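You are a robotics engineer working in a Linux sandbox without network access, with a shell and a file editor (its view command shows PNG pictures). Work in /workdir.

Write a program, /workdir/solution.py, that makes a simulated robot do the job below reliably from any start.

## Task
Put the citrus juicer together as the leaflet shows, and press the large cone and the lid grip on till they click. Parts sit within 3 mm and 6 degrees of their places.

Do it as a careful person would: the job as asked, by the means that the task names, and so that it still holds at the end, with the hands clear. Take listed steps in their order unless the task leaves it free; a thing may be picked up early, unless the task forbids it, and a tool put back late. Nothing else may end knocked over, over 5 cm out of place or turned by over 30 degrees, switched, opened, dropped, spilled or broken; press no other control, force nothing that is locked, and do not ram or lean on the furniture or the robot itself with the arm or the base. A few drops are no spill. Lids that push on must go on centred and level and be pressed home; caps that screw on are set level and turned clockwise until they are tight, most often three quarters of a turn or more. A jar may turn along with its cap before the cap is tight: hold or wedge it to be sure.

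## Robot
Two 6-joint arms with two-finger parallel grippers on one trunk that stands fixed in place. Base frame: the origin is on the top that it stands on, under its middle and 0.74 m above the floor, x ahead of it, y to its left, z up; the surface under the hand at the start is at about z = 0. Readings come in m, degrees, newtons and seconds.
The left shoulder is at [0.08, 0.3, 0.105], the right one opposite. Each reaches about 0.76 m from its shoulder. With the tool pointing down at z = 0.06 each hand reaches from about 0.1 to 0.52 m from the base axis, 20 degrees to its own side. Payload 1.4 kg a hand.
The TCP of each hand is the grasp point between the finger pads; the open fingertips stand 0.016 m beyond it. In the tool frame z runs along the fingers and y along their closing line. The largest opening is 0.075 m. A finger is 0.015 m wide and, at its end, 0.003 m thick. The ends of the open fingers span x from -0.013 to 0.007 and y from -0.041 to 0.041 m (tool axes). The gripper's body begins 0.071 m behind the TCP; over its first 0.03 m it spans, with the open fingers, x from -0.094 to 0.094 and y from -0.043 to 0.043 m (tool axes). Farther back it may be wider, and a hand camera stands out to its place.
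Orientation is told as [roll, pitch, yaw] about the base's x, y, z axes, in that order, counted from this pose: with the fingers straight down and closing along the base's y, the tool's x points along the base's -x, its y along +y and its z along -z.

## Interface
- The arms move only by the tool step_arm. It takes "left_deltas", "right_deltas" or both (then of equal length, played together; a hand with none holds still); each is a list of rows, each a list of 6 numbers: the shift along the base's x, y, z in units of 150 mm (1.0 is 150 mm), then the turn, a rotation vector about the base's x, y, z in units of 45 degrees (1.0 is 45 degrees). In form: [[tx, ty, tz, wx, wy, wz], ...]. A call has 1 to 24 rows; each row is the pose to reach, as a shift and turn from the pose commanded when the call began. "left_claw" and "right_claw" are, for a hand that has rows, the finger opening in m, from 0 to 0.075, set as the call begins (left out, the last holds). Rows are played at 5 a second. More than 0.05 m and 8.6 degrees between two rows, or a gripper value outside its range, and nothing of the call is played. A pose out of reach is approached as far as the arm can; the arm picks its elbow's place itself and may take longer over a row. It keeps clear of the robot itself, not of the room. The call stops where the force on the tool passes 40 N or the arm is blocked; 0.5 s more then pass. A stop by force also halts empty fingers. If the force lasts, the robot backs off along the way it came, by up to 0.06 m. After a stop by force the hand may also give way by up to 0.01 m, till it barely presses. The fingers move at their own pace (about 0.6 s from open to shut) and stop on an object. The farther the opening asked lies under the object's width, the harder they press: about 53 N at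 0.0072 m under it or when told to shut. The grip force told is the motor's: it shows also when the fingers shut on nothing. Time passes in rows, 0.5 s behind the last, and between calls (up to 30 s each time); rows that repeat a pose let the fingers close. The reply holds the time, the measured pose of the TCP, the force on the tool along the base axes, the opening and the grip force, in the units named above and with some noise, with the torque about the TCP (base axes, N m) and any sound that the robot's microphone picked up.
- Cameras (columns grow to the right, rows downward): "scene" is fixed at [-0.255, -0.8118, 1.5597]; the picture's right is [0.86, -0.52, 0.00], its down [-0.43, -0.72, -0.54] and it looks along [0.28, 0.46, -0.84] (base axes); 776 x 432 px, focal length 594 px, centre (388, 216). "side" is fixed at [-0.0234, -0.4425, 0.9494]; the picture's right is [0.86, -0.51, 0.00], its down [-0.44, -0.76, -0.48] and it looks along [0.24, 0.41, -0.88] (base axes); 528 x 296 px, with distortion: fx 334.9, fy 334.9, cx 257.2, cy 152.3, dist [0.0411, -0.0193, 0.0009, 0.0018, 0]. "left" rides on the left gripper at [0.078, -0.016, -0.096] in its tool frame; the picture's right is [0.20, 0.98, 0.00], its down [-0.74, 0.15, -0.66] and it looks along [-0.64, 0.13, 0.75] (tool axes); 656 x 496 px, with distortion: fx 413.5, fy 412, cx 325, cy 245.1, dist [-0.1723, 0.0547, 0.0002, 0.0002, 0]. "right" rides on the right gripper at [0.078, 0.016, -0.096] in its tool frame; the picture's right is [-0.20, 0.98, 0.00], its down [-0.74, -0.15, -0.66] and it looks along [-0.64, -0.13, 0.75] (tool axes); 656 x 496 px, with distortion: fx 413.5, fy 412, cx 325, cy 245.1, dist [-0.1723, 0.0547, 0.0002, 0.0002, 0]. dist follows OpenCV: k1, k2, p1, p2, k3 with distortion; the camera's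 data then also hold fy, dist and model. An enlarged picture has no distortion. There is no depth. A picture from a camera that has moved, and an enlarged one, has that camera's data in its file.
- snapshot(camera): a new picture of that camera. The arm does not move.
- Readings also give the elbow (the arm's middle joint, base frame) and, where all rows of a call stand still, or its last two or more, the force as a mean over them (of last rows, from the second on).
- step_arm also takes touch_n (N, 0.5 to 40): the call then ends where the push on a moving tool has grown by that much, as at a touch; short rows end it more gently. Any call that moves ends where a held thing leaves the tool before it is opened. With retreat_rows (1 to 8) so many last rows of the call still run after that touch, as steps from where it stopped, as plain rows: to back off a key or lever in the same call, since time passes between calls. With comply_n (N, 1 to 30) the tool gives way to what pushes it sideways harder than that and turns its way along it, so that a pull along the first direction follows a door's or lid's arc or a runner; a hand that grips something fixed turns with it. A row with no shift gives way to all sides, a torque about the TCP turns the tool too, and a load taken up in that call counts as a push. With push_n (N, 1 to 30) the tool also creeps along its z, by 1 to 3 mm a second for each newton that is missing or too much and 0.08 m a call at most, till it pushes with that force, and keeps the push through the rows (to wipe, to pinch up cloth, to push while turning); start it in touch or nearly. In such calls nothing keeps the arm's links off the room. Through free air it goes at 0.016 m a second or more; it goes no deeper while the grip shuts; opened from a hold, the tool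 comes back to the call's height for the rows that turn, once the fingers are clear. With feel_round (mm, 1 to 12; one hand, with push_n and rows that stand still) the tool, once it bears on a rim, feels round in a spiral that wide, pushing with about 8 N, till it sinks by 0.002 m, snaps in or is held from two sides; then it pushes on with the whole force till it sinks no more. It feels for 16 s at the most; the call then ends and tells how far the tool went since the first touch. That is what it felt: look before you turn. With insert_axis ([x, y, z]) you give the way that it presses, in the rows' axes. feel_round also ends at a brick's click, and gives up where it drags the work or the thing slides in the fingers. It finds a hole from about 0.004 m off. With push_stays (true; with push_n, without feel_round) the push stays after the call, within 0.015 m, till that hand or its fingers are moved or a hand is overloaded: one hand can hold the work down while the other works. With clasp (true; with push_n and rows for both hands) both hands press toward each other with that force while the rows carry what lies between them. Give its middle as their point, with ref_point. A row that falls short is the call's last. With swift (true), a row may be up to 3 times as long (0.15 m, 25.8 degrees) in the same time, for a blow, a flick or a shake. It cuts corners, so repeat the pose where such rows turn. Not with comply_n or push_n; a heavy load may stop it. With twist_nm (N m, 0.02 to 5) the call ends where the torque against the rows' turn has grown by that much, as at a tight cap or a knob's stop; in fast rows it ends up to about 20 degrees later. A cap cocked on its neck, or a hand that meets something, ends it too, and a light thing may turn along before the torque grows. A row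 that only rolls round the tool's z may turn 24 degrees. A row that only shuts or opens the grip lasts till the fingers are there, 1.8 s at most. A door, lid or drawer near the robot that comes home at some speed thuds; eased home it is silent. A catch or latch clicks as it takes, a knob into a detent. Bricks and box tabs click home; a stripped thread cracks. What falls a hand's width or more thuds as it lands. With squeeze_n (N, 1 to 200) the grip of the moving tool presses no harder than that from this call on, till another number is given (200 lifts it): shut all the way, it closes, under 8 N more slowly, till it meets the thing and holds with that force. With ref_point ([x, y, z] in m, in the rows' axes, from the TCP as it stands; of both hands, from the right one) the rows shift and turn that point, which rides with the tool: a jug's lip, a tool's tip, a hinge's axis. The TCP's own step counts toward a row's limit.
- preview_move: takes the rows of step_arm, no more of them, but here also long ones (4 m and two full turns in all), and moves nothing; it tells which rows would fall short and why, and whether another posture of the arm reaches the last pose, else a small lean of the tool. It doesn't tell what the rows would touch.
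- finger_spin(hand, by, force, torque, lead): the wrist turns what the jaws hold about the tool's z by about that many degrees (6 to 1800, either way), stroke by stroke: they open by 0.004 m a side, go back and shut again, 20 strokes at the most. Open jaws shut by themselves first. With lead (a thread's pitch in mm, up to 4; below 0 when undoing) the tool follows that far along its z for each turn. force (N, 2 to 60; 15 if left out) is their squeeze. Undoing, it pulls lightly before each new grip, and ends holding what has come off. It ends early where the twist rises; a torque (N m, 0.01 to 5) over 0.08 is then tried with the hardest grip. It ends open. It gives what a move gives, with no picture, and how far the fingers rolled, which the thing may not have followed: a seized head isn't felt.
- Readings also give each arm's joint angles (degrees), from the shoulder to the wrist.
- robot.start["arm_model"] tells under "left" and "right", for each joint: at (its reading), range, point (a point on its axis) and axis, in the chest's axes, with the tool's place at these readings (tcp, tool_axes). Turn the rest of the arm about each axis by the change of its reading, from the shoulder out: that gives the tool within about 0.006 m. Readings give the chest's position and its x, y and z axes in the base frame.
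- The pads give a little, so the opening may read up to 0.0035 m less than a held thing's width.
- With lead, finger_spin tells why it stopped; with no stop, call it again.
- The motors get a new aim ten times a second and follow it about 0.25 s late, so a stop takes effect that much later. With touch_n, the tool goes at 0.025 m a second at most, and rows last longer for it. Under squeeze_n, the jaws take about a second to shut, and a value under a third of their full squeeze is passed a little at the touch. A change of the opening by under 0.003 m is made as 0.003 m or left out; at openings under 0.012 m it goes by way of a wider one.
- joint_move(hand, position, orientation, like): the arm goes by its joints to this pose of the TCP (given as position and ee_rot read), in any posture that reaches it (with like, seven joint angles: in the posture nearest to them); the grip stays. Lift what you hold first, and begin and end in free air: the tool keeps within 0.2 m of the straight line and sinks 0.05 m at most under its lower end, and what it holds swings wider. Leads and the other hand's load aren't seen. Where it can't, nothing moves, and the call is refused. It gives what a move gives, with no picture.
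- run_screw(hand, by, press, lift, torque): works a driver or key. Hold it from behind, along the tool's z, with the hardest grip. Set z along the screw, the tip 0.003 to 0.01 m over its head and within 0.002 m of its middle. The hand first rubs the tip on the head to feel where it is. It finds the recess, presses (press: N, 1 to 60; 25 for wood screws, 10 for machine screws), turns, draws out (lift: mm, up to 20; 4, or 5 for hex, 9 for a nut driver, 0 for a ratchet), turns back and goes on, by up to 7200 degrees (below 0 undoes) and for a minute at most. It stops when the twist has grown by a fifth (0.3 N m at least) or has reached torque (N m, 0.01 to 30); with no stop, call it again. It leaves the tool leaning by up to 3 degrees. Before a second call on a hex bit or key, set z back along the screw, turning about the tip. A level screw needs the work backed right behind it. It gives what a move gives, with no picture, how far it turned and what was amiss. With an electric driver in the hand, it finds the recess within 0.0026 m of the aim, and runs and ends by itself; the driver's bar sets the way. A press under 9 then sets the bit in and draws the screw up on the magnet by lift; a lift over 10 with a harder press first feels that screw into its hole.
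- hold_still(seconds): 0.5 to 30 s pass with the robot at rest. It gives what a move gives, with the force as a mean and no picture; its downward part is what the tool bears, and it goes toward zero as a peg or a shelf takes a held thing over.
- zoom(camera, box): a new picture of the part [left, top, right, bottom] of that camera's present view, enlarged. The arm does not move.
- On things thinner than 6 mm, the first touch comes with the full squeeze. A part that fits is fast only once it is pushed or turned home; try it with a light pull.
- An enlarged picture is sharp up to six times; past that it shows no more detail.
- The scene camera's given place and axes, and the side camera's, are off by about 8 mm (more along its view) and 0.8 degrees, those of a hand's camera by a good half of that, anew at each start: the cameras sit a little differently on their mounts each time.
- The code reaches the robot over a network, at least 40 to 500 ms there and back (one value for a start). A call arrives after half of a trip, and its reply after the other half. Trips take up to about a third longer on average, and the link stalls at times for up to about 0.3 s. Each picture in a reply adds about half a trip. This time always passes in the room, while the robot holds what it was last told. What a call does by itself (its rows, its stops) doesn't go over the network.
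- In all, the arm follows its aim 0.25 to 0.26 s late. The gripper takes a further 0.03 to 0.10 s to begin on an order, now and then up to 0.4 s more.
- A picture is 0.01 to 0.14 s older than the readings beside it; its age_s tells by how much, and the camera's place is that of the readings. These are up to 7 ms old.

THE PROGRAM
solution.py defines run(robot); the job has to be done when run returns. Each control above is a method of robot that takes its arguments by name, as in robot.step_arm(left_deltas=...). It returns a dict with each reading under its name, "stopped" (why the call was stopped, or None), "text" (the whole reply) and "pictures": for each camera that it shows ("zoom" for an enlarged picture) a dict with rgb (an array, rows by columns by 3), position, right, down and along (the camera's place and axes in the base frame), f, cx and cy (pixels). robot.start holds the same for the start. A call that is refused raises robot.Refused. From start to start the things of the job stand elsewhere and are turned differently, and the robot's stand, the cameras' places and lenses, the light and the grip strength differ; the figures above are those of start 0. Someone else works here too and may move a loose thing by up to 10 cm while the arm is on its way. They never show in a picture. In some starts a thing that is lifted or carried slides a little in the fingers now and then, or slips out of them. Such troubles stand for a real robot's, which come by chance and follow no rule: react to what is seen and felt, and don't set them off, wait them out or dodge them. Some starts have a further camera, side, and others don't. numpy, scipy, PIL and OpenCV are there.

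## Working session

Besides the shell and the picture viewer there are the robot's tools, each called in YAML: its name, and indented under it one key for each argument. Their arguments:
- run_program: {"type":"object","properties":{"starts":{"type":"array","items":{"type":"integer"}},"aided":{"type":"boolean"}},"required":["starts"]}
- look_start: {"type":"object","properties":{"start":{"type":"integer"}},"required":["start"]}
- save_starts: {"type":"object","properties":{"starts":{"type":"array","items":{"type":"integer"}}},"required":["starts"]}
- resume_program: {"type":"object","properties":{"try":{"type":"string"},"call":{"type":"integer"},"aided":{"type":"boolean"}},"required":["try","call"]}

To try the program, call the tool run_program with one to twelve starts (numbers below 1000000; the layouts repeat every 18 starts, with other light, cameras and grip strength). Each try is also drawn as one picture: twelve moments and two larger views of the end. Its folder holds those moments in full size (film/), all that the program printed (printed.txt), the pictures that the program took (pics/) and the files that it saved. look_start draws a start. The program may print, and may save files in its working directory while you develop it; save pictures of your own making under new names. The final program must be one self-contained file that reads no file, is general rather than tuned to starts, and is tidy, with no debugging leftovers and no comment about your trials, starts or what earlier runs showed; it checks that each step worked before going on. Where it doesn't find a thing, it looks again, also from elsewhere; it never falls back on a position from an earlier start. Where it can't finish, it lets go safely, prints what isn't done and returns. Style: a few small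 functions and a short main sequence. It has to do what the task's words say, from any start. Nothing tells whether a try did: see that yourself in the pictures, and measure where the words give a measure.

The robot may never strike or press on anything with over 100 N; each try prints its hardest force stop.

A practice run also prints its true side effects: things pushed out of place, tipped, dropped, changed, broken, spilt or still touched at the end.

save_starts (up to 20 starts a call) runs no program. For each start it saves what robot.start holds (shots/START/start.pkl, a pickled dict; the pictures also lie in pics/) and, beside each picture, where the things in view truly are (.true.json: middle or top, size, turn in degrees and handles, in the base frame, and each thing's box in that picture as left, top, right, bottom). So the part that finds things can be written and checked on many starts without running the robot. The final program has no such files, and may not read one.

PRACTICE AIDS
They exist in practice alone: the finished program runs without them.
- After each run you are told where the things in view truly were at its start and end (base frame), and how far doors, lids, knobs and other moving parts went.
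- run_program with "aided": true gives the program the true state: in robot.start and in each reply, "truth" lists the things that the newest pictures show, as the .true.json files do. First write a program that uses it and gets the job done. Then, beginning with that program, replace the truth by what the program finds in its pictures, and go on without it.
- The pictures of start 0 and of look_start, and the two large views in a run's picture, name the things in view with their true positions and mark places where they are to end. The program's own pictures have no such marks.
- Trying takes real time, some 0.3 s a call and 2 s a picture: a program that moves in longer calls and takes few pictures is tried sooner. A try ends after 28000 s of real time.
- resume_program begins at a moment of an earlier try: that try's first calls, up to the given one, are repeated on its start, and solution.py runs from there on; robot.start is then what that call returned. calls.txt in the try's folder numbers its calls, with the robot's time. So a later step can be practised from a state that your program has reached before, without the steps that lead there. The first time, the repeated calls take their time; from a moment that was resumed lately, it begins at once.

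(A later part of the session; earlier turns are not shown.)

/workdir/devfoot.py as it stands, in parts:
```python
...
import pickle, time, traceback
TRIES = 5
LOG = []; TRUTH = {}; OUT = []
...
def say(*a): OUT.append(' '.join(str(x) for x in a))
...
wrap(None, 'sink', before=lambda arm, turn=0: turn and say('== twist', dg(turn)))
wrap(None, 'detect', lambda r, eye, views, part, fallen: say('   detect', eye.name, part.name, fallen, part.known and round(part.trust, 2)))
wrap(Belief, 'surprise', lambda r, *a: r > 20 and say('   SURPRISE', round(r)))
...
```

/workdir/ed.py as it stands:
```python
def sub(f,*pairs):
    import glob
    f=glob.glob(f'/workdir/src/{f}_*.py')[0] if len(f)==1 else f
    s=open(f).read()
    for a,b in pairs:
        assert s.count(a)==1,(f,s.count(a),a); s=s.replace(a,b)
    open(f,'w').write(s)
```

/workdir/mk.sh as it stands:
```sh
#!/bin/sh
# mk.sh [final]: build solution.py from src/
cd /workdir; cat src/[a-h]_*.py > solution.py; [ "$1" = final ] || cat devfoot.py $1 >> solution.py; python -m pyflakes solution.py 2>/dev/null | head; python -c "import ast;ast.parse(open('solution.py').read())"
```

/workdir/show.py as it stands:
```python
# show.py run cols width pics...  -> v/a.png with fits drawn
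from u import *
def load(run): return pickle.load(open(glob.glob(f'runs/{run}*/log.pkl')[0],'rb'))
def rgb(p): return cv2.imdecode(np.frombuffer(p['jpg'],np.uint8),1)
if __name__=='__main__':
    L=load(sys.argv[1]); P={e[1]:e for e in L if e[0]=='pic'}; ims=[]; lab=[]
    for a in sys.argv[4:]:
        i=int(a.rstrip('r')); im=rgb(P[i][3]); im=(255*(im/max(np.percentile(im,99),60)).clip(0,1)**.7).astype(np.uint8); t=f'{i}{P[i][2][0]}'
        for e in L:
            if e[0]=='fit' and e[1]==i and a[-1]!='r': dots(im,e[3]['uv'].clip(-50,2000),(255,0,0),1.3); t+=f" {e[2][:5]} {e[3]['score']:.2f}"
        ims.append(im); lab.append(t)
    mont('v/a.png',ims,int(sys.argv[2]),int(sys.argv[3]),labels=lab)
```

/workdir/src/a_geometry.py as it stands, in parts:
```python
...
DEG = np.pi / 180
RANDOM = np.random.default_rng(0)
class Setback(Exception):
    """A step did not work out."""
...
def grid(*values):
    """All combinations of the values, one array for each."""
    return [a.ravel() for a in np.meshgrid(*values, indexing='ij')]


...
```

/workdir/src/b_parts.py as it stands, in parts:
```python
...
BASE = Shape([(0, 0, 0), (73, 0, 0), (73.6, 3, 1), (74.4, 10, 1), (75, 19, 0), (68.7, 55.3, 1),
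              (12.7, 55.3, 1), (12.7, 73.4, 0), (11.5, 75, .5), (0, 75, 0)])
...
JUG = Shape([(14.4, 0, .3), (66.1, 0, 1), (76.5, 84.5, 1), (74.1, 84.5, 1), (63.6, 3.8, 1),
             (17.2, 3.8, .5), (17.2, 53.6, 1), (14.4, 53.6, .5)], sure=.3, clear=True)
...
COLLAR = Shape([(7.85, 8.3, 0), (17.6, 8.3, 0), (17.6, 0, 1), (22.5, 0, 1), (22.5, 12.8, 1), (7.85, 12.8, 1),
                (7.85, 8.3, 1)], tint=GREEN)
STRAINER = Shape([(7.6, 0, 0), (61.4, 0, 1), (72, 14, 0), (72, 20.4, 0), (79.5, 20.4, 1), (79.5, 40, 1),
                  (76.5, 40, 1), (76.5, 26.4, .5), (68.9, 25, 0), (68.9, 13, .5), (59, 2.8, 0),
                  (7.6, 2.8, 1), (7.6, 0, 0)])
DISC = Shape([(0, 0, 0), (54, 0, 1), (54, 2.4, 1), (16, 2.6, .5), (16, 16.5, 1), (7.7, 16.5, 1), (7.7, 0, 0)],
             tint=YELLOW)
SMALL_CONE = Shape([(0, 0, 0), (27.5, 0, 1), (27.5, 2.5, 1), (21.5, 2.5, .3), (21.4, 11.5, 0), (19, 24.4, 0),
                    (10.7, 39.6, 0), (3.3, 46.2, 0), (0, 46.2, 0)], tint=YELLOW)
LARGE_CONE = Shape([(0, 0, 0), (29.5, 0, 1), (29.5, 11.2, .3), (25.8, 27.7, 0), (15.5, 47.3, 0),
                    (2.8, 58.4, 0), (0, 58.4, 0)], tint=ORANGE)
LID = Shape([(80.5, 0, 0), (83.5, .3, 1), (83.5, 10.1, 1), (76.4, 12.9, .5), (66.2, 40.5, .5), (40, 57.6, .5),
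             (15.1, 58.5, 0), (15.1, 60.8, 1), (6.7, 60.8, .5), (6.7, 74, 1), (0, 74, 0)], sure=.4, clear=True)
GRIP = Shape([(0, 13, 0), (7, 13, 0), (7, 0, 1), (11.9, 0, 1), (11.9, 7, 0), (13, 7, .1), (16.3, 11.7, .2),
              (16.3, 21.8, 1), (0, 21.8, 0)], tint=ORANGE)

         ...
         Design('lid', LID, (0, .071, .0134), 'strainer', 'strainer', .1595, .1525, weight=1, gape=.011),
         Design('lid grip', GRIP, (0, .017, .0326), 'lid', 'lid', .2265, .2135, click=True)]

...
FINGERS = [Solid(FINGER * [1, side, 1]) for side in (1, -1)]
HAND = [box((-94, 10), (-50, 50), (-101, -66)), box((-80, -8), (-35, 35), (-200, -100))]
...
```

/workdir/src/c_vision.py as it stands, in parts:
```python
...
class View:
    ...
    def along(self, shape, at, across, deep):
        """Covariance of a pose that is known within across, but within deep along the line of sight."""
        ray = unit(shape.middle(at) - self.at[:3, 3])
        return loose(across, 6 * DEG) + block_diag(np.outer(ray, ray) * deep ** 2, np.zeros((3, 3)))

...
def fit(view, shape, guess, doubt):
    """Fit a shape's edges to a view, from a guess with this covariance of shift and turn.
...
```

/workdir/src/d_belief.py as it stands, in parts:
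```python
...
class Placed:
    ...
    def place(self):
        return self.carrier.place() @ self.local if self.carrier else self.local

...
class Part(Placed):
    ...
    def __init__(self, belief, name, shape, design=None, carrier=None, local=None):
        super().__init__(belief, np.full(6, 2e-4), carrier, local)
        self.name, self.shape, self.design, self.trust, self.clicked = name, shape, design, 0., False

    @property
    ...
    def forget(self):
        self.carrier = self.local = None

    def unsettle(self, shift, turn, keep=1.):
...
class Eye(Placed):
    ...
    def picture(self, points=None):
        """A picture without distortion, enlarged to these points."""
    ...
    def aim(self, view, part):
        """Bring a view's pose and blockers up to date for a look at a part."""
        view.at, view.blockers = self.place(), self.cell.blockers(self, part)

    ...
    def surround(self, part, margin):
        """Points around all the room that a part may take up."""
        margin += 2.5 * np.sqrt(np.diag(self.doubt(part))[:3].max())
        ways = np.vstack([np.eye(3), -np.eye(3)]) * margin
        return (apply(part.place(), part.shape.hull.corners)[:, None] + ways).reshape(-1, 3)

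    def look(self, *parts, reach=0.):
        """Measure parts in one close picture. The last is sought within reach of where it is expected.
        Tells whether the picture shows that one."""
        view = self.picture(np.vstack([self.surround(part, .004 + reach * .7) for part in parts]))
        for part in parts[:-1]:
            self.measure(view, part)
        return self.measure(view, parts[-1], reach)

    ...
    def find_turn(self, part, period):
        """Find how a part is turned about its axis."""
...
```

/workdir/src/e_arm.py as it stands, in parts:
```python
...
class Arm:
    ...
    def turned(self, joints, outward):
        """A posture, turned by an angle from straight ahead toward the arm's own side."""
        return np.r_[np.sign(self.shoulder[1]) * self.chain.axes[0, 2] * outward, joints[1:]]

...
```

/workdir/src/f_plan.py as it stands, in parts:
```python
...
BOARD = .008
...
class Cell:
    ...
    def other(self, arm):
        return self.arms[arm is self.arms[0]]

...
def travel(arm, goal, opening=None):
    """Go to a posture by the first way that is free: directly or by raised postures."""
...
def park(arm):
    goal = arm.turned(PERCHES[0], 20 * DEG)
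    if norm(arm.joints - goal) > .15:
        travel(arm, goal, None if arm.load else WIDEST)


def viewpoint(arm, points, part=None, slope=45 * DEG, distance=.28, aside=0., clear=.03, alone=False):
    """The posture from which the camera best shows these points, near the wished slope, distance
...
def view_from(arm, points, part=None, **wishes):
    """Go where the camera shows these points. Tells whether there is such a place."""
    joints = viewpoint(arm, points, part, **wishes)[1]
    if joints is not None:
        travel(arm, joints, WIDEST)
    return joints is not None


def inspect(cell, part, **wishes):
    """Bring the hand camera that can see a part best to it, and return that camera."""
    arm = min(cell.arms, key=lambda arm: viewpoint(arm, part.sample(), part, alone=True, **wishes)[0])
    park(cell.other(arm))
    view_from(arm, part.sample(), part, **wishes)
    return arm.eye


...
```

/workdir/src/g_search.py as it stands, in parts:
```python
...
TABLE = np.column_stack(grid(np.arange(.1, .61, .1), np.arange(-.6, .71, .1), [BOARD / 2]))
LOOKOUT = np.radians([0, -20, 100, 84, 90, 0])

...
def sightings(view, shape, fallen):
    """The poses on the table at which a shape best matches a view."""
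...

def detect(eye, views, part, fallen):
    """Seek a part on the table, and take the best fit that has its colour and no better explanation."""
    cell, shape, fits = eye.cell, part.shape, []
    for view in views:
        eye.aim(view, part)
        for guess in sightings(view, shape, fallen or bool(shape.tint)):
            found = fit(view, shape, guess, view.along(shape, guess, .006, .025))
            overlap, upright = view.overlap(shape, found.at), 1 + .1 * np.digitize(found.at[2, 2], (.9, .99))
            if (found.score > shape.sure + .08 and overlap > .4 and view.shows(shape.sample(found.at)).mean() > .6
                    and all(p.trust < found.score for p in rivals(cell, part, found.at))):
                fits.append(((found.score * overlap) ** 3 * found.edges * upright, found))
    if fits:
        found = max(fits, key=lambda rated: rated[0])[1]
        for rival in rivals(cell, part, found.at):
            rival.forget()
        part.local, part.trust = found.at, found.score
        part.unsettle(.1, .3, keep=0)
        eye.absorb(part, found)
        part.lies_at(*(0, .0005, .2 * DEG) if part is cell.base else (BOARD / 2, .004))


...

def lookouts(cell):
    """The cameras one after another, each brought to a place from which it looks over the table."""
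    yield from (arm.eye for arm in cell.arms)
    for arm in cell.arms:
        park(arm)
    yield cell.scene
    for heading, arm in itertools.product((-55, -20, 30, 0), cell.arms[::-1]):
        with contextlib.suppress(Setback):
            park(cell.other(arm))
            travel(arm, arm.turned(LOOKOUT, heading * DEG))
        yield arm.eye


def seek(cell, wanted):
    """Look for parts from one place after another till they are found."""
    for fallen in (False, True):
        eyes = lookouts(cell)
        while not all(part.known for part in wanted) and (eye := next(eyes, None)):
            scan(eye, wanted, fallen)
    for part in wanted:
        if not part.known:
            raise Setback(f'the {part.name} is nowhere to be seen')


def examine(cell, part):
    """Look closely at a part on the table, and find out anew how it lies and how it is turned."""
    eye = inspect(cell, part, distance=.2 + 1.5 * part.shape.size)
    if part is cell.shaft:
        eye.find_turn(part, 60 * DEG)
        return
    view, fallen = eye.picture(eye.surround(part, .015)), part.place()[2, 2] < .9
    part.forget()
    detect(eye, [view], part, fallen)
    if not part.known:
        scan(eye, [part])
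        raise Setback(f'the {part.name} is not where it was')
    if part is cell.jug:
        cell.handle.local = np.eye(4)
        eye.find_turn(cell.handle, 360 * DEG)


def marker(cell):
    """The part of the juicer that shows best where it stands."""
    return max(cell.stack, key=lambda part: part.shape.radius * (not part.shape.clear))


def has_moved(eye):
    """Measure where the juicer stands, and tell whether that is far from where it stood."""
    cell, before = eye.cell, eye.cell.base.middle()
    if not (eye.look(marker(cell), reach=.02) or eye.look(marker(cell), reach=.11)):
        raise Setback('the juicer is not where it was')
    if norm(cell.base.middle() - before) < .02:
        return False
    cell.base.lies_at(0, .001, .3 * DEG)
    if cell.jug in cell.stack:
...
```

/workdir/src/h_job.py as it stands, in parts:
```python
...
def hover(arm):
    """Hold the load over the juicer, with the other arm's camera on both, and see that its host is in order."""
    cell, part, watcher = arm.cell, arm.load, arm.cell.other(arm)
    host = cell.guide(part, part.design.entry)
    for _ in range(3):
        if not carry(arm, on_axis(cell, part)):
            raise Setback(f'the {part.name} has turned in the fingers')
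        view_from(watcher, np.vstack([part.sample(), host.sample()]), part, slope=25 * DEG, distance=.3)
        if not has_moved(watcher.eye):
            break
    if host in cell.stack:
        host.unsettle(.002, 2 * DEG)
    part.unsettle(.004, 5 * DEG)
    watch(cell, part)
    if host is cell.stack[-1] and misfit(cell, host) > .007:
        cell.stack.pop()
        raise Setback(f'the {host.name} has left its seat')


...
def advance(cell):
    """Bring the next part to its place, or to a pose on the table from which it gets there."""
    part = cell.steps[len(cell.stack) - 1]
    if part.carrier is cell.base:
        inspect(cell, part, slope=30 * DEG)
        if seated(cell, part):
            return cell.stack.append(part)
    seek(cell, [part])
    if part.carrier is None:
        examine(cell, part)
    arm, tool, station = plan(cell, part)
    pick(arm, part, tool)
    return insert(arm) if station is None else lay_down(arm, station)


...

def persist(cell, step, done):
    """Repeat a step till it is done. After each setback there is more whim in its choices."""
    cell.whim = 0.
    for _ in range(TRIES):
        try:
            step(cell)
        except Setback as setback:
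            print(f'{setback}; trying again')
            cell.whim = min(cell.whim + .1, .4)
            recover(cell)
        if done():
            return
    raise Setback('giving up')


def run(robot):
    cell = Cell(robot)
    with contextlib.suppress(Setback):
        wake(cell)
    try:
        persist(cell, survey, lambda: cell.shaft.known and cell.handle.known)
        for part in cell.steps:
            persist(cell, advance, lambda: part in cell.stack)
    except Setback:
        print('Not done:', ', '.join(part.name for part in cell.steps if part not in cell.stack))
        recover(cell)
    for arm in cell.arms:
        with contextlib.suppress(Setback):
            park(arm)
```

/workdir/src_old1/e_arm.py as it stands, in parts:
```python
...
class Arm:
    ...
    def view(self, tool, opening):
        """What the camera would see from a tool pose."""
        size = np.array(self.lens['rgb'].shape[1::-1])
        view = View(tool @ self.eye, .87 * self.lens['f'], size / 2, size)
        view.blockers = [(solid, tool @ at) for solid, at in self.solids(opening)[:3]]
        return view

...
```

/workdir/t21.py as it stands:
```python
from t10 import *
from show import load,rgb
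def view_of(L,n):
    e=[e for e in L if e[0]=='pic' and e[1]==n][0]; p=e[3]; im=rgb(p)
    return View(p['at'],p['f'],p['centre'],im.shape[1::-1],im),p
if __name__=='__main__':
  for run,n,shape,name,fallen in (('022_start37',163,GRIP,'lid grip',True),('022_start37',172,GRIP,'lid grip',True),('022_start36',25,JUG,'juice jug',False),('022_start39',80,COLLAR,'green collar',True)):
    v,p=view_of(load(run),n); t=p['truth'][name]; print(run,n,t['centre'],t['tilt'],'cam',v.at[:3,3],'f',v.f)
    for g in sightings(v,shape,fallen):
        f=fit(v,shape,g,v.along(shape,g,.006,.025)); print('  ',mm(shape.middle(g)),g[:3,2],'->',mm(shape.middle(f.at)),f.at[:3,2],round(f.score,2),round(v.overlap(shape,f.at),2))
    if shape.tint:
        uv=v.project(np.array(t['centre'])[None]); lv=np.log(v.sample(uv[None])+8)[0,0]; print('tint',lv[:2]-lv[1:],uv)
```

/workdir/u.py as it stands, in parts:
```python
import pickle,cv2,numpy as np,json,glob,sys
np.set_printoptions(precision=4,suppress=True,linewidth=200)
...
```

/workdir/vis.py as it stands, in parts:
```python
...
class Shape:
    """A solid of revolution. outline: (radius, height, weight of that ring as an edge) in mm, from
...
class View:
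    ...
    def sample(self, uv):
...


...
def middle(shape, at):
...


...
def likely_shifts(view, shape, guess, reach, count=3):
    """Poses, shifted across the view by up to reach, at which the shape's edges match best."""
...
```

```bash
cd /workdir && cat > t32.py <<'EOF'
from t21 import *
import u
SH={'collar':COLLAR,'pulp disc':DISC,'small cone':SMALL_CONE,'large cone':LARGE_CONE,'lid':LID,'strainer':STRAINER,'jug':JUG,'base':BASE}
name=sys.argv[1]; shape=SH[name]; S=[]
for run in ('022_start37','022_start36','022_start44','022_start50','022_start52','021_start12','021_start15'):
    L=load(run)
    F=[e for e in L if e[0]=='fit' and e[2]==name and e[3]['score']>.35 and len(e[3]['uv'])>100]
    P={e[1]:e for e in L if e[0]=='pic'}
    F=[e for e in F if P[e[1]][3]['f']/norm(e[3]['cam'][:3,3]-e[3]['at'][:3,3])*shape.size>80][:10 if name!='base' else 20]
    for e in F[::max(1,len(F)//4)][:4]:
        v,p=view_of(L,e[1]); v.at=e[3]['cam']; G=globals()|{'F0':FINGERS[0],'F1':FINGERS[1],'H0':HAND[0],'H1':HAND[1]}
        v.blockers=[(G[n],at) for n,at in e[3]['blockers'] if n in G]
        S.append((v,e[3]['at'],run,e[1]))
    del L
print(name,len(S))
O=np.c_[shape.rz*1000,shape.weights]
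def mk(O): return Shape(O,sure=shape.sure,clear=shape.clear,tint=shape.tint)
def ev(sh):
    out=[]
    for v,at,_,_ in S:
        global RANDOM; RANDOM=np.random.default_rng(1)
        out.append(fit(v,sh,at,v.along(sh,at,.0007,.003)).score)
    return np.array(out)
e=ev(shape); b=e.mean(); print(np.round(e,2),b,flush=True)
for st in (.5,.3):
    for k in (0,1):
        for val in sorted(set(O[:,k])):
            if val==0 or (k==0 and val==O[:,0].max()): continue
            for s in (1,-1):
                Q=O.copy(); Q[O[:,k]==val,k]+=s*st; c=ev(mk(Q)).mean()
                if c>b+.004: O,b=Q,c; print('rz'[k],val,'->',round(val+s*st,2),round(b,3),flush=True); break
print([tuple(np.round(o,2).tolist()) for o in O],np.round(ev(mk(O)),2))
EOF
(for n in collar 'pulp disc' 'small cone' 'large cone'; do OMP_NUM_THREADS=1 python t32.py "$n"; done > t32a.txt 2>&1 &) ; (for n in lid strainer jug base; do OMP_NUM_THREADS=1 python t32.py "$n"; done > t32b.txt 2>&1 &) ; sleep 240; cat t32a.txt t32b.txt
```

```text
collar 28
[0.88 0.84 0.83 0.71 0.91 0.84 0.84 0.73 0.92 0.88 0.82 0.71 0.89 0.83 0.77 0.77 0.88 0.84 0.8  0.68 0.87 0.79 0.81 0.77 0.88 0.8  0.76 0.77] 0.8144485446279953
[(7.85, 8.3, 0.0), (17.6, 8.3, 0.0), (17.6, 0.0, 1.0), (22.5, 0.0, 1.0), (22.5, 12.8, 1.0), (7.85, 12.8, 1.0), (7.85, 8.3, 1.0)] [0.88 0.84 0.83 0.71 0.91 0.84 0.84 0.73 0.92 0.88 0.82 0.71 0.89 0.83 0.77 0.77 0.88 0.84 0.8  0.68 0.87 0.79 0.81 0.77 0.88 0.8  0.76 0.77]
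pulp disc 28
[0.88 0.89 0.77 0.7  0.87 0.88 0.79 0.73 0.88 0.9  0.8  0.74 0.89 0.86 0.82 0.8  0.87 0.84 0.76 0.77 0.84 0.81 0.75 0.68 0.85 0.87 0.77 0.64] 0.8083313853093504
[(0.0, 0.0, 0.0), (54.0, 0.0, 1.0), (54.0, 2.4, 1.0), (16.0, 2.6, 0.5), (16.0, 16.5, 1.0), (7.7, 16.5, 1.0), (7.7, 0.0, 0.0)] [0.88 0.89 0.76 0.7  0.87 0.88 0.79 0.73 0.89 0.9  0.8  0.74 0.89 0.86 0.82 0.8  0.87 0.84 0.76 0.76 0.84 0.81 0.75 0.68 0.85 0.86 0.77 0.64]
small cone 28
[0.75 0.79 0.67 0.71 0.74 0.74 0.75 0.7  0.73 0.81 0.72 0.78 0.8  0.77 0.67 0.68 0.78 0.77 0.67 0.67 0.71 0.67 0.71 0.65 0.71 0.64 0.69 0.76] 0.7223583858568752
z 39.6 -> 39.1 0.728
r 10.7 -> 11.0 0.733
r 21.4 -> 21.7 0.738
[(0.0, 0.0, 0.0), (27.5, 0.0, 1.0), (27.5, 2.5, 1.0), (21.5, 2.5, 0.3), (21.7, 11.5, 0.0), (19.0, 24.4, 0.0), (11.0, 39.1, 0.0), (3.3, 46.2, 0.0), (0.0, 46.2, 0.0)] [0.75 0.83 0.68 0.72 0.76 0.73 0.77 0.72 0.76 0.8  0.74 0.78 0.8  0.78 0.68 0.67 0.82 0.79 0.69 0.67 0.72 0.71 0.72 0.68 0.71 0.66 0.69 0.79]
large cone 28
[0.79 0.72 0.75 0.76 0.81 0.73 0.74 0.79 0.73 0.74 0.72 0.69 0.78 0.74 0.76 0.77 0.79 0.72 0.75 0.79 0.79 0.71 0.71 0.8  0.8  0.67 0.77 0.75] 0.7523038199129478
z 11.2 -> 11.7 0.765
z 27.7 -> 28.2 0.771
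z 11.7 -> 12.0 0.786
[(0.0, 0.0, 0.0), (29.5, 0.0, 1.0), (29.5, 12.0, 0.3), (25.8, 28.2, 0.0), (15.5, 47.3, 0.0), (2.8, 58.4, 0.0), (0.0, 58.4, 0.0)] [0.83 0.75 0.8  0.8  0.87 0.76 0.75 0.8  0.77 0.74 0.75 0.73 0.82 0.74 0.79 0.83 0.84 0.72 0.8  0.84 0.82 0.72 0.73 0.8  0.85 0.73 0.8  0.8 ]
lid 28
[0.55 0.45 0.41 0.37 0.63 0.44 0.44 0.46 0.6  0.51 0.44 0.4  0.57 0.48 0.41 0.41 0.58 0.48 0.42 0.42 0.56 0.45 0.4  0.45 0.56 0.44 0.4  0.33] 0.46759826269835203
z 0.3 -> -0.2 0.474
```

```bash
cd /workdir && grep -n "== plan lid \|== release\|== lower" runs/022_start52/out.txt | tail -8; awk '/== plan lid (left|right)/{f=1} f&&/== line_up/{g=1} g' runs/022_start52/out.txt | head -60 | cut -c1-190
```

```text
636:== lower left 
651:== release left base
665:== plan lid left tilt 40.1 to None
715:== lower left 
725:== release left base
742:== plan lid grip right tilt 45.1 to None
785:== lower right 
797:== release right base
== line_up left 
   p152 l large cone: ok 0.74 n31 inn [-0.1  0.1 -0.1] 0.2 sd 0.6 err [13.7 -5.7 -0.3] tilt 0.5/0 true [  1.   -1.  142.3]
   p152 l strainer: ok 0.64 n98 inn [0.2 0.1 0.1] 0.2 sd 0.8 err [13.2 -6.4 -0.3] tilt 0.0/0 true [  1.    0.  119.5]
   p152 l lid: ok 0.38 n333 inn [0.1 0.2 0.4] 0.4 sd 1.3 err [13.2 -5.6  0.1] tilt 2.3/2 true [ -4.    1.  201.5]
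   p153 r large cone: ok 0.68 n163 inn [-0.2 -0.5  1.4] 0.4 sd 0.6 err [13.7 -5.7 -0.4] tilt 0.5/0 true [  1.   -1.  142.3]
   p153 r strainer: ok 0.80 n243 inn [-0.  -0.2  0.2] 0.2 sd 0.7 err [13.3 -6.3 -0.4] tilt 0.1/0 true [  1.    0.  119.5]
   p153 r lid: ok 0.44 n453 inn [ 0.1 -0.1 -0.9] 0.8 sd 0.8 err [13.2 -5.6 -0. ] tilt 2.0/2 true [ -4.    1.  201.5]
#429 t879 l n13 [391.6  94.3 250.5] F [ 1 -2  0] w 12.6 load [ -0.7   0.8 162.7] [-0.2  0.2] 
#430 t881 l n7 [391.5  94.2 250.7] F [-1  0 -3] w 12.6 load [ -0.7   0.7 162.9] [-0.2  0.1] 
#431 t883 l n7 [391.4  94.  250.5] F [ 0 -1 -2] w 12.6 load [ -0.9   0.5 162.7] [-0.2  0.1] 
#432 t885 l n7 [391.3  93.9 250.8] F [ 0  1 -2] w 12.6 load [ -0.9   0.3 162.9] [-0.3  0.2] 
#433 t887 l n7 [391.3  93.9 250.9] F [ 0  0 -1] w 12.6 load [ -0.9   0.3 163. ] [-0.3  0.2] 
#434 t889 l n7 [391.3  93.9 251. ] F [ 0 -1  0] w 12.6 load [ -0.9   0.3 163.1] [-0.3  0.2] 
   p154 l large cone: ok 0.63 n78 inn [-0.7  0.2  0.6] 0.5 sd 1.4 err [13.7 -5.8 -0.3] tilt 0.4/0 true [  1.   -1.  142.3]
   p154 l strainer: ok 0.59 n132 inn [0.2 0.  0.1] 0.1 sd 0.9 err [13.3 -6.3 -0.4] tilt 0.1/0 true [  1.    0.  119.5]
   p154 l lid: ok 0.37 n334 inn [-0.   0.   0.4] 0.3 sd 1.3 err [13.7 -6.4  0.2] tilt 0.3/1 true [ -1.    0.  162.5]
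   p155 r large cone: ok 0.56 n163 inn [-0.3 -0.2  1. ] 0.2 sd 0.6 err [13.7 -5.8 -0.4] tilt 0.4/0 true [  1.   -1.  142.3]
   p155 r strainer: ok 0.64 n235 inn [ 0.  -0.1 -0. ] 0.2 sd 0.6 err [13.3 -6.3 -0.4] tilt 0.1/0 true [  1.    0.  119.5]
   p155 r lid: ok 0.41 n448 inn [ 0.2  0.  -0.8] 0.6 sd 1.0 err [13.6 -6.3  0.2] tilt 0.3/1 true [ -1.    0.  162.5]
#437 t891 l n6 [391.3  94.2 251. ] F [-2  0 -2] w 12.6 load [ -0.6   0.8 163.2] [-0.5  0. ] 
#438 t893 l n6 [391.2  93.7 251. ] F [ 0  1 -3] w 12.6 load [ -0.7   0.4 163.3] [-0.5 -0. ] 
#439 t895 l n6 [391.5  94.1 251.1] F [-1  0 -2] w 12.6 load [ -0.3   0.9 163.3] [-0.6 -0.1] 
#440 t897 l n6 [391.7  94.3 251.1] F [ 0  0 -2] w 12.6 load [ -0.1   1.1 163.4] [-0.6 -0.1] 
#441 t898 l n6 [391.8  94.4 251.2] F [-1  0 -2] w 12.6 load [  0.1   1.2 163.4] [-0.6 -0.1] 
#442 t900 l n6 [392.   94.9 251.4] F [-1  1 -3] w 12.6 load [  0.5   1.6 163.6] [-0.7 -0.1] 
== lower left 
#443 t903 l n10 [394.5  92.7 242.6] F [ 1 -2 -1] w 12.6 load [  1.1   0.5 154.7] [ 0.4 -0.9] 
#444 t905 l n8 [394.1  93.1 240.5] F [1 0 1] w 12.6 load [  2.2  -0.7 152.7] [-0.5  0.2] 
   p156 l large cone: ok 0.68 n83 inn [-0.5  0.   0.4] 0.5 sd 1.0 err [12.7 -5.8 -0.3] tilt 0.4/0 true [  2.   -1.  142.3]
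   p156 l strainer: ok 0.46 n133 inn [-0.  -0.   0.1] 0.4 sd 0.7 err [13.3 -6.3 -0.4] tilt 0.1/0 true [  1.    0.  119.5]
   p156 l lid: ok 0.41 n293 inn [ 0.1 -0.  -0.3] 0.7 sd 1.3 err [13.6 -6.1 -0.3] tilt 0.2/0 true [  2.   -1.  152.5]
   p157 r large cone: ok 0.54 n162 inn [-0.6 -0.2  1.4] 0.2 sd 0.6 err [12.8 -5.8 -0.4] tilt 0.3/0 true [  2.   -1.  142.3]
   p157 r strainer: ok 0.61 n235 inn [-0.2 -0.1 -0.2] 0.1 sd 0.5 err [13.3 -6.3 -0.4] tilt 0.1/0 true [  1.    0.  119.5]
   p157 r lid: ok 0.42 n409 inn [ 0.3 -0.1 -0.9] 0.1 sd 0.9 err [13.3 -6.  -0.4] tilt 0.2/0 true [  2.   -1.  152.5]
   misfit lid 0.5 [-0.3 -1.  -0.4] [-0.1 -0.1]
== release left base
#447 t907 l n2 [393.2  94.3 242.6] F [-1  1 -2] w 12.6 load [  0.8   0.8 154.7] [ 0. -0.] 
#448 t909 l n6 [393.   94.3 242.5] F [ 0  1 -1] w 24.8  
#449 t912 l n13 [394.4  92.9 302. ] F [-3  3 -4] w 24.8  
   p158 l large cone: NO 0.00 n0 inn [0. 0. 0.] 0.0 sd 1.6 err [-23.2  23.2  16.7] tilt 0.3/91
   p158 l strainer: NO 0.36 n53 inn [-1.3 -1.  -0.8] 0.4 sd 1.8 err [13.3 -5.3 -0.4] tilt 0.1/0 true [  1.   -1.  119.5]
   p158 l lid: ok 0.51 n178 inn [-0.6 -1.8  0.8] 0.2 sd 2.8 err [11.3 -4.6  1.2] tilt 0.2/0 true [  2.   -2.  152.5]
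   p159 r large cone: NO 0.14 n163 inn [-0.9 -1.5 -0.5] 0.2 sd 0.6 err [-23.2  23.2  16.7] tilt 0.3/91
   p159 r strainer: ok 0.61 n235 inn [-0.8  0.2 -0.2] 0.0 sd 0.6 err [13.4 -5.4 -0.4] tilt 0.1/0 true [  1.   -1.  119.5]
   p159 r lid: ok 0.44 n431 inn [-2.1 -0.9 -0.5] 0.3 sd 1.5 err [12.4 -5.9 -0.1] tilt 0.1/0 true [  2.   -2.  152.5]
   misfit lid 0.7 [-1.4 -0.4 -0. ] [-0.1  0. ]
== seek  
== examine  lid grip
#452 t918 l n20 [308.3 383.5 309.2] F [-1  0 -1] w 74.7  
#453 t923 r n22 [ 473.8 -304.5  112.2] F [2 0 0] w 75.1  
   p160 r lid grip: ok 0.83 n185 inn [0. 0. 0.] 0.0 sd 100.1 err [ 10.8 -10.3  -1.2] tilt 0.2/0
   detect right lid grip False 0.83
== plan lid grip right tilt 45.1 to None
== pick right lid grip 
#455 t928 r n13 [ 496.6 -313.9   59.1] F [0 0 0] w 52.9  
   p161 r lid grip: ok 0.68 n214 inn [1.  2.9 1.7] 0.6 sd 2.5 err [ 11.2 -10.   -0.8] tilt 0.4/0
#457 t930 r n8 [ 498.5 -313.4   52.5] F [ 2 -1  0] w 52.9  
   p162 r lid grip: ok 0.66 n216 inn [0.3 0.  0.4] 0.3 sd 1.2 err [11.3 -9.9 -0.8] tilt 0.5/0
#459 t933 r n7 [ 499.  -313.8   40.4] F [1 0 1] w 52.9  
   p163 r lid grip: ok 0.50 n220 inn [-0.2  0.6 -0.5] 0.4 sd 1.1 err [ 11.1 -10.   -0.7] tilt 0.3/0
```

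```bash
cd /workdir && for r in 022_start36 022_start44 022_start50 021_start12; do echo $r; awk '/== plan lid (left|right)/{f=1} f&&/== lower/{g=1} g' runs/$r/out.txt | grep '^#\|misfit\|==' | head -11 | cut -c1-150; done; cat t32b.txt
```

```text
022_start36
== lower right 
#481 t989 r n10 [386.7  -8.6 241.2] F [1 0 1] w 12.6 load [  1.9  -0.8 159.3] [-0.3  0.2] 
#482 t991 r n9 [386.3  -9.1 234.6] F [2 0 2] w 12.6 load [  1.7  -0.4 152.8] [-0.5 -0.4] 
#483 t993 r n7 [387.9  -7.7 234.5] F [-1 -1 -1] w 13.3 load [  3.7   1.7 152.8] [-0.8 -0.8] 
   misfit lid 1.0 [0.7 0.1 0.5] [-0.1 -0.4]
== release right base
#486 t995 r n2 [387.3  -8.3 233.9] F [ 0  0 -1] w 12.6 load [  2.    0.4 152.8] [ 0.3 -0.4] 
#487 t997 r n6 [387.3  -8.4 233.8] F [0 0 1] w 24.7  
#488 t1000 r n13 [386.2  -8.6 298.9] F [-1 -1 -1] w 24.7  
   misfit lid 1.7 [-3.1  1.3 -3.4] [0.1 0. ]
== seek  
022_start44
== lower right 
#467 t940 r n9 [346.9 -95.9 234.2] F [2 0 0] w 13.0 load [  1.    0.4 154.6] [0.3 0.7] ['stops so far: 2']
#468 t942 r n8 [345.8 -97.  232.2] F [2 0 4] w 13.0 load [  1.    0.3 152.7] [-0.5  0. ] ['stops so far: 2']
   misfit lid 0.5 [ 0.6  0.9 -0.6] [-0.1  0.6]
== release right base
#471 t944 r n2 [345.6 -96.7 232. ] F [ 2 -1  1] w 13.0 load [  1.    0.6 152.5] [-0.6  0.2] ['stops so far: 2']
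#472 t946 r n6 [345.4 -96.5 232. ] F [1 1 2] w 24.1  ['stops so far: 2']
#473 t949 r n13 [344.9 -96.1 293.2] F [ 0 -1 -1] w 24.1  ['stops so far: 2']
   misfit lid 3.0 [2.7 0.  1.3] [-0.6  0.9]
== seek  
== examine  lid grip
022_start50
== lower left 
#411 t925 l n11 [317.5 217.6 235.1] F [ 0  0 -1] w 12.5 load [  2.6   1.  154.5] [ 1.4 -0.3] 
#412 t928 l n8 [313.4 218.9 233.2] F [ 0 -1  2] w 12.5 load [  1.7   1.2 152.8] [-0.9  0.2] 
   misfit lid 2.0 [ 0.5 -0.1  0.5] [-0.7  0.7]
== release left base
#415 t931 l n2 [313.2 219.  233.1] F [-1  0 -1] w 12.5 load [  1.3   1.3 152.8] [-0.9 -0. ] 
#416 t933 l n6 [313.1 218.8 233.1] F [ 0 -1  1] w 24.5  
#417 t936 l n13 [314.9 218.  294.7] F [ 0  0 -1] w 24.5  
   misfit lid 0.7 [ 1.1  0.7 -1.4] [-0.4 -0.3]
== seek  
== examine  lid grip
021_start12
== lower right 
#427 t959 r n9 [335.4  -5.8 243.5] F [-1  0 -1] w 12.6 load [  1.9  -0.3 157. ] [0.6 0.2] 
#428 t961 r n9 [335.4  -5.9 238.9] F [0 0 0] w 12.6 load [  3.5   0.8 152.5] [-0.5 -0.5] 
#429 t964 r n7 [335.1  -5.6 238.8] F [ 1 -1  1] w 12.6 load [  3.3   1.3 152.4] [-0.6 -0.6] 
   misfit lid 1.0 [ 0.6 -1.8 -1. ] [-0.   0.1]
== release right base
#432 t967 r n2 [336.2  -7.5 238.8] F [0 0 0] w 12.6 load [  4.2  -1.2 152.1] [-0.2 -0. ] 
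#433 t969 r n6 [336.2  -7.5 238.8] F [0 0 0] w 24.5  
#434 t972 r n13 [335.8  -6.6 303.4] F [-1 -2 -4] w 24.5  
   misfit lid 0.7 [ 0.8 -1.2 -0.4] [-0.3  0.2]
== seek  
lid 28
[0.55 0.45 0.41 0.37 0.63 0.44 0.44 0.46 0.6  0.51 0.44 0.4  0.57 0.48 0.41 0.41 0.58 0.48 0.42 0.42 0.56 0.45 0.4  0.45 0.56 0.44 0.4  0.33] 0.46759826269835203
z 0.3 -> -0.2 0.474
[(80.5, 0.0, 0.0), (83.5, -0.2, 1.0), (83.5, 10.1, 1.0), (76.4, 12.9, 0.5), (66.2, 40.5, 0.5), (40.0, 57.6, 0.5), (15.1, 58.5, 0.0), (15.1, 60.8, 1.0), (6.7, 60.8, 0.5), (6.7, 74.0, 1.0), (0.0, 74.0, 0.0)] [0.54 0.46 0.43 0.38 0.64 0.44 0.45 0.46 0.61 0.52 0.46 0.41 0.58 0.49 0.43 0.41 0.58 0.48 0.44 0.42 0.55 0.46 0.42 0.45 0.56 0.45 0.41 0.36]
```

```bash
cd /workdir && cp -r src src_old4 && cat > e1.py <<'EOF'
from ed import sub
sub('b',
("""(7, 0, 1), (11.9, 0, 1), (11.9, 7, 0), (13, 7, .1), (16.3, 11.7, .2),
              (16.3, 21.8, 1), (0, 21.8, 0)]""","""(7, 0, 1), (12.25, 0, 1), (12.25, 6, .1), (16.5, 11.3, .2),
              (16.5, 21.6, 1), (0, 21.6, 0)]"""),
("(29.5, 11.2, .3), (25.8, 27.7, 0)","(29.5, 12, .3), (25.8, 28.2, 0)"),
("(21.4, 11.5, 0), (19, 24.4, 0),\n                    (10.7, 39.6, 0)","(21.5, 11.5, 0), (19, 24.4, 0),\n                    (11, 39.1, 0)"),
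("(0, .017, .0326)","(0, .017, .033)"))
sub('d',
("""        self.name, self.shape, self.design, self.trust, self.clicked = name, shape, design, 0., False
""","""        self.name, self.shape, self.design = name, shape, design
        self.trust, self.clicked, self.last_seen = 0., False, None
"""),
("""        self.carrier = self.local = None
""","""        self.last_seen, self.carrier, self.local = self.place(), None, None
"""))
sub('f',
('''def inspect(cell, part, **wishes):
    """Bring the hand camera that can see a part best to it, and return that camera."""
    arm = min(cell.arms, key=lambda arm: viewpoint(arm, part.sample(), part, alone=True, **wishes)[0])
    park(cell.other(arm))
    view_from(arm, part.sample(), part, **wishes)
''','''def inspect(cell, points, part=None, **wishes):
    """Bring the hand camera that can see these points best to them, and return that camera."""
    arm = min(cell.arms, key=lambda arm: viewpoint(arm, points, part, alone=True, **wishes)[0])
    park(cell.other(arm))
    view_from(arm, points, part, **wishes)
'''))
sub('g',
("""LOOKOUT =""","""PATCH = np.column_stack(grid(np.linspace(-.11, .11, 5), np.linspace(-.11, .11, 5), [BOARD]))
LOOKOUT ="""),
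("""def detect(eye, views, part, fallen):""","""def detect(eye, views, part, fallen, hints=()):"""),
("""        for guess in sightings(view, shape, fallen or bool(shape.tint)):
""","""        for guess in [*hints, *sightings(view, shape, fallen or bool(shape.tint))]:
"""),
("""            if (found.score > shape.sure + .08 and overlap > .4 and view.shows""",
"""            least = shape.sure + (-.04 if shape.tint and overlap > .7 else .08)
            if (found.score > least and overlap > .4 and view.shows"""),
('''def lookouts(cell):
    """The cameras one after another, each brought to a place from which it looks over the table."""
    yield from (arm.eye for arm in cell.arms)
    for arm in cell.arms:
        park(arm)
    yield cell.scene
    for heading, arm in itertools.product((-55, -20, 30, 0), cell.arms[::-1]):
        with contextlib.suppress(Setback):
            park(cell.other(arm))
            travel(arm, arm.turned(LOOKOUT, heading * DEG))
        yield arm.eye
''','''def lookouts(cell, wanted):
    """The cameras one after another, each brought to a place from which it looks over the table."""
    yield from (arm.eye for arm in cell.arms)
    for part in wanted:
        if not part.known and part.last_seen is not None:
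            with contextlib.suppress(Setback):
                yield inspect(cell, PATCH + part.last_seen[:3, 3] * [1, 1, 0], slope=65 * DEG, distance=.35)
    for arm in cell.arms:
        park(arm)
    yield cell.scene
    for heading, arm in itertools.product((-55, -20, 30, 0), cell.arms[::-1]):
        with contextlib.suppress(Setback):
            park(cell.other(arm))
            travel(arm, arm.turned(LOOKOUT, heading * DEG))
        yield from (arm.eye, cell.scene)
'''),
("eyes = lookouts(cell)","eyes = lookouts(cell, wanted)"),
("eye = inspect(cell, part, distance=.2 + 1.5 * part.shape.size)","eye = inspect(cell, part.sample(), part, distance=.2 + 1.5 * part.shape.size)"),
("""    view, fallen = eye.picture(eye.surround(part, .015)), part.place()[2, 2] < .9
    part.forget()
    detect(eye, [view], part, fallen)
""","""    view = eye.picture(eye.surround(part, .015))
    eye.aim(view, part)
    hints = likely_shifts(view, part.shape, part.place(), .03, np.array([X, Y]))
    part.forget()
    detect(eye, [view], part, part.last_seen[2, 2] < .9, hints)
"""),
('''def marker(cell):
    """The part of the juicer that shows best where it stands."""
    return max(cell.stack, key=lambda part: part.shape.radius * (not part.shape.clear))


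def has_moved(eye):
    """Measure where the juicer stands, and tell whether that is far from where it stood."""
    cell, before = eye.cell, eye.cell.base.middle()
    if not (eye.look(marker(cell), reach=.02) or eye.look(marker(cell), reach=.11)):
        raise Setback('the juicer is not where it was')
    if norm(cell.base.middle() - before) < .02:
        return False
''','''def has_moved(arm):
    """Measure where the juicer stands, if need be from a better place. Tells whether it has been moved."""
    cell, eye, post, before = arm.cell, arm.eye, arm.joints, arm.cell.base.middle()
    marker = max(cell.stack, key=lambda part: part.shape.radius * (not part.shape.clear))
    if not eye.look(marker, reach=.02):
        view_from(arm, marker.sample(), marker, distance=.35)
        if not (eye.look(marker, reach=.02) or eye.look(marker, reach=.11)):
            raise Setback('the juicer is not where it was')
    if norm(cell.base.middle() - before) < .02:
        if norm(arm.joints - post) > .05:
            travel(arm, post)
        return False
'''))
sub('h',
("has_moved(watcher.eye)","has_moved(watcher)"),
("inspect(cell, part, slope=30 * DEG)","inspect(cell, part.sample(), part, slope=30 * DEG)"),
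('''def persist(''','''def review(cell):
    """See that the parts that were clicked on are still in their places."""
    for part in cell.steps:
        if part.clicked and not any(inspect(cell, part.sample(), part, slope=slope * DEG).look(part)
                                    for slope in (25, 45)):
            cell.stack.remove(part)
            raise Setback(f'the {part.name} has left its place')


def persist('''),
("""lambda: part in cell.stack)
    except Setback:
        print('Not done:', ', '""","""lambda: part in cell.stack)
        review(cell)
    except Setback as setback:
        print(f'{setback}. Not in place:', ', '"""))
sub('devfoot.py',("lambda r, eye, views, part, fallen: say(","lambda r, eye, views, part, fallen, *a: say("),("TRIES = 5","TRIES = 7"))
EOF
python e1.py && ./mk.sh && cat t32b.txt | tail -12; cat t13.py
```

```text
lid 28
[0.55 0.45 0.41 0.37 0.63 0.44 0.44 0.46 0.6  0.51 0.44 0.4  0.57 0.48 0.41 0.41 0.58 0.48 0.42 0.42 0.56 0.45 0.4  0.45 0.56 0.44 0.4  0.33] 0.46759826269835203
z 0.3 -> -0.2 0.474
[(80.5, 0.0, 0.0), (83.5, -0.2, 1.0), (83.5, 10.1, 1.0), (76.4, 12.9, 0.5), (66.2, 40.5, 0.5), (40.0, 57.6, 0.5), (15.1, 58.5, 0.0), (15.1, 60.8, 1.0), (6.7, 60.8, 0.5), (6.7, 74.0, 1.0), (0.0, 74.0, 0.0)] [0.54 0.46 0.43 0.38 0.64 0.44 0.45 0.46 0.61 0.52 0.46 0.41 0.58 0.49 0.43 0.41 0.58 0.48 0.44 0.42 0.55 0.46 0.42 0.45 0.56 0.45 0.41 0.36]
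strainer 28
[0.76 0.78 0.72 0.67 0.58 0.52 0.58 0.58 0.67 0.69 0.71 0.68 0.87 0.79 0.69 0.62 0.79 0.71 0.67 0.63 0.66 0.77 0.68 0.68 0.79 0.77 0.72 0.64] 0.6930543834147391
z 26.4 -> 25.9 0.698
exec(open('t12.py').read().split("if __name__")[0])
for n in map(int,sys.argv[1:]):
    cell,views,T=load(n); t0=time.time(); out=[]
    for part in sorted([cell.base,cell.holder,*cell.steps[1:]],key=lambda p:-p.shape.sure):
        for v in views: v.rel=getattr(v,'rel',inv(cell.scene.place())@v.at)
        detect(cell.scene,views,part,False)
    for part in [cell.base,cell.holder,*cell.steps[1:]]:
        t=T[TNAME[part.name.replace('holder','drive shaft')]]
        vis=0
        for v in views: cell.scene.aim(v,part); vis=max(vis,v.shows(part.shape.sample(truepose(t))).mean())
        if not part.known: out.append(f'{part.name[:9]} MISS(vis {vis:.1f})'); continue
        e=norm(part.middle()-t['centre'])*1e3; tl=angle_between(part.place()[:3,2],Z)/DEG
        out.append(f"{part.name[:9]} {part.trust:.2f} {e:.0f}"+(f" T{tl:.0f}/{t['tilt']}" if max(tl,t['tilt'])>6 else ''))
    print(n,round(time.time()-t0),' | '.join(out))
```

```bash
cd /workdir && pkill -f t32.py; python - <<'EOF'
from ed import sub
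sub('g',("""        arm.eye.find_turn(cell.socket, 60 * DEG)
    with""","""        arm.eye.find_turn(cell.socket, 60 * DEG)
    cell.base.trust = 1.
    with"""))
EOF
./mk.sh; sleep 1; pkill -f t32.py; (OMP_NUM_THREADS=1 python t13.py 0 1 2 3 4 5 6 7 8 > a.txt 2>&1 &); OMP_NUM_THREADS=1 python t13.py 9 10 11 12 13 14 15 16 17 > b.txt 2>&1; sleep 20; cat a.txt b.txt | cut -c1-230
```

```text
Traceback (most recent call last):
  File "/workdir/t13.py", line 3, in <module>
    cell,views,T=load(n); t0=time.time(); out=[]
                 ~~~~^^^
  File "<string>", line 8, in load
FileNotFoundError: [Errno 2] No such file or directory: 'runs/014_start0/rec.pkl'
Traceback (most recent call last):
  File "/workdir/t13.py", line 3, in <module>
    cell,views,T=load(n); t0=time.time(); out=[]
                 ~~~~^^^
  File "<string>", line 8, in load
FileNotFoundError: [Errno 2] No such file or directory: 'runs/014_start9/rec.pkl'
```

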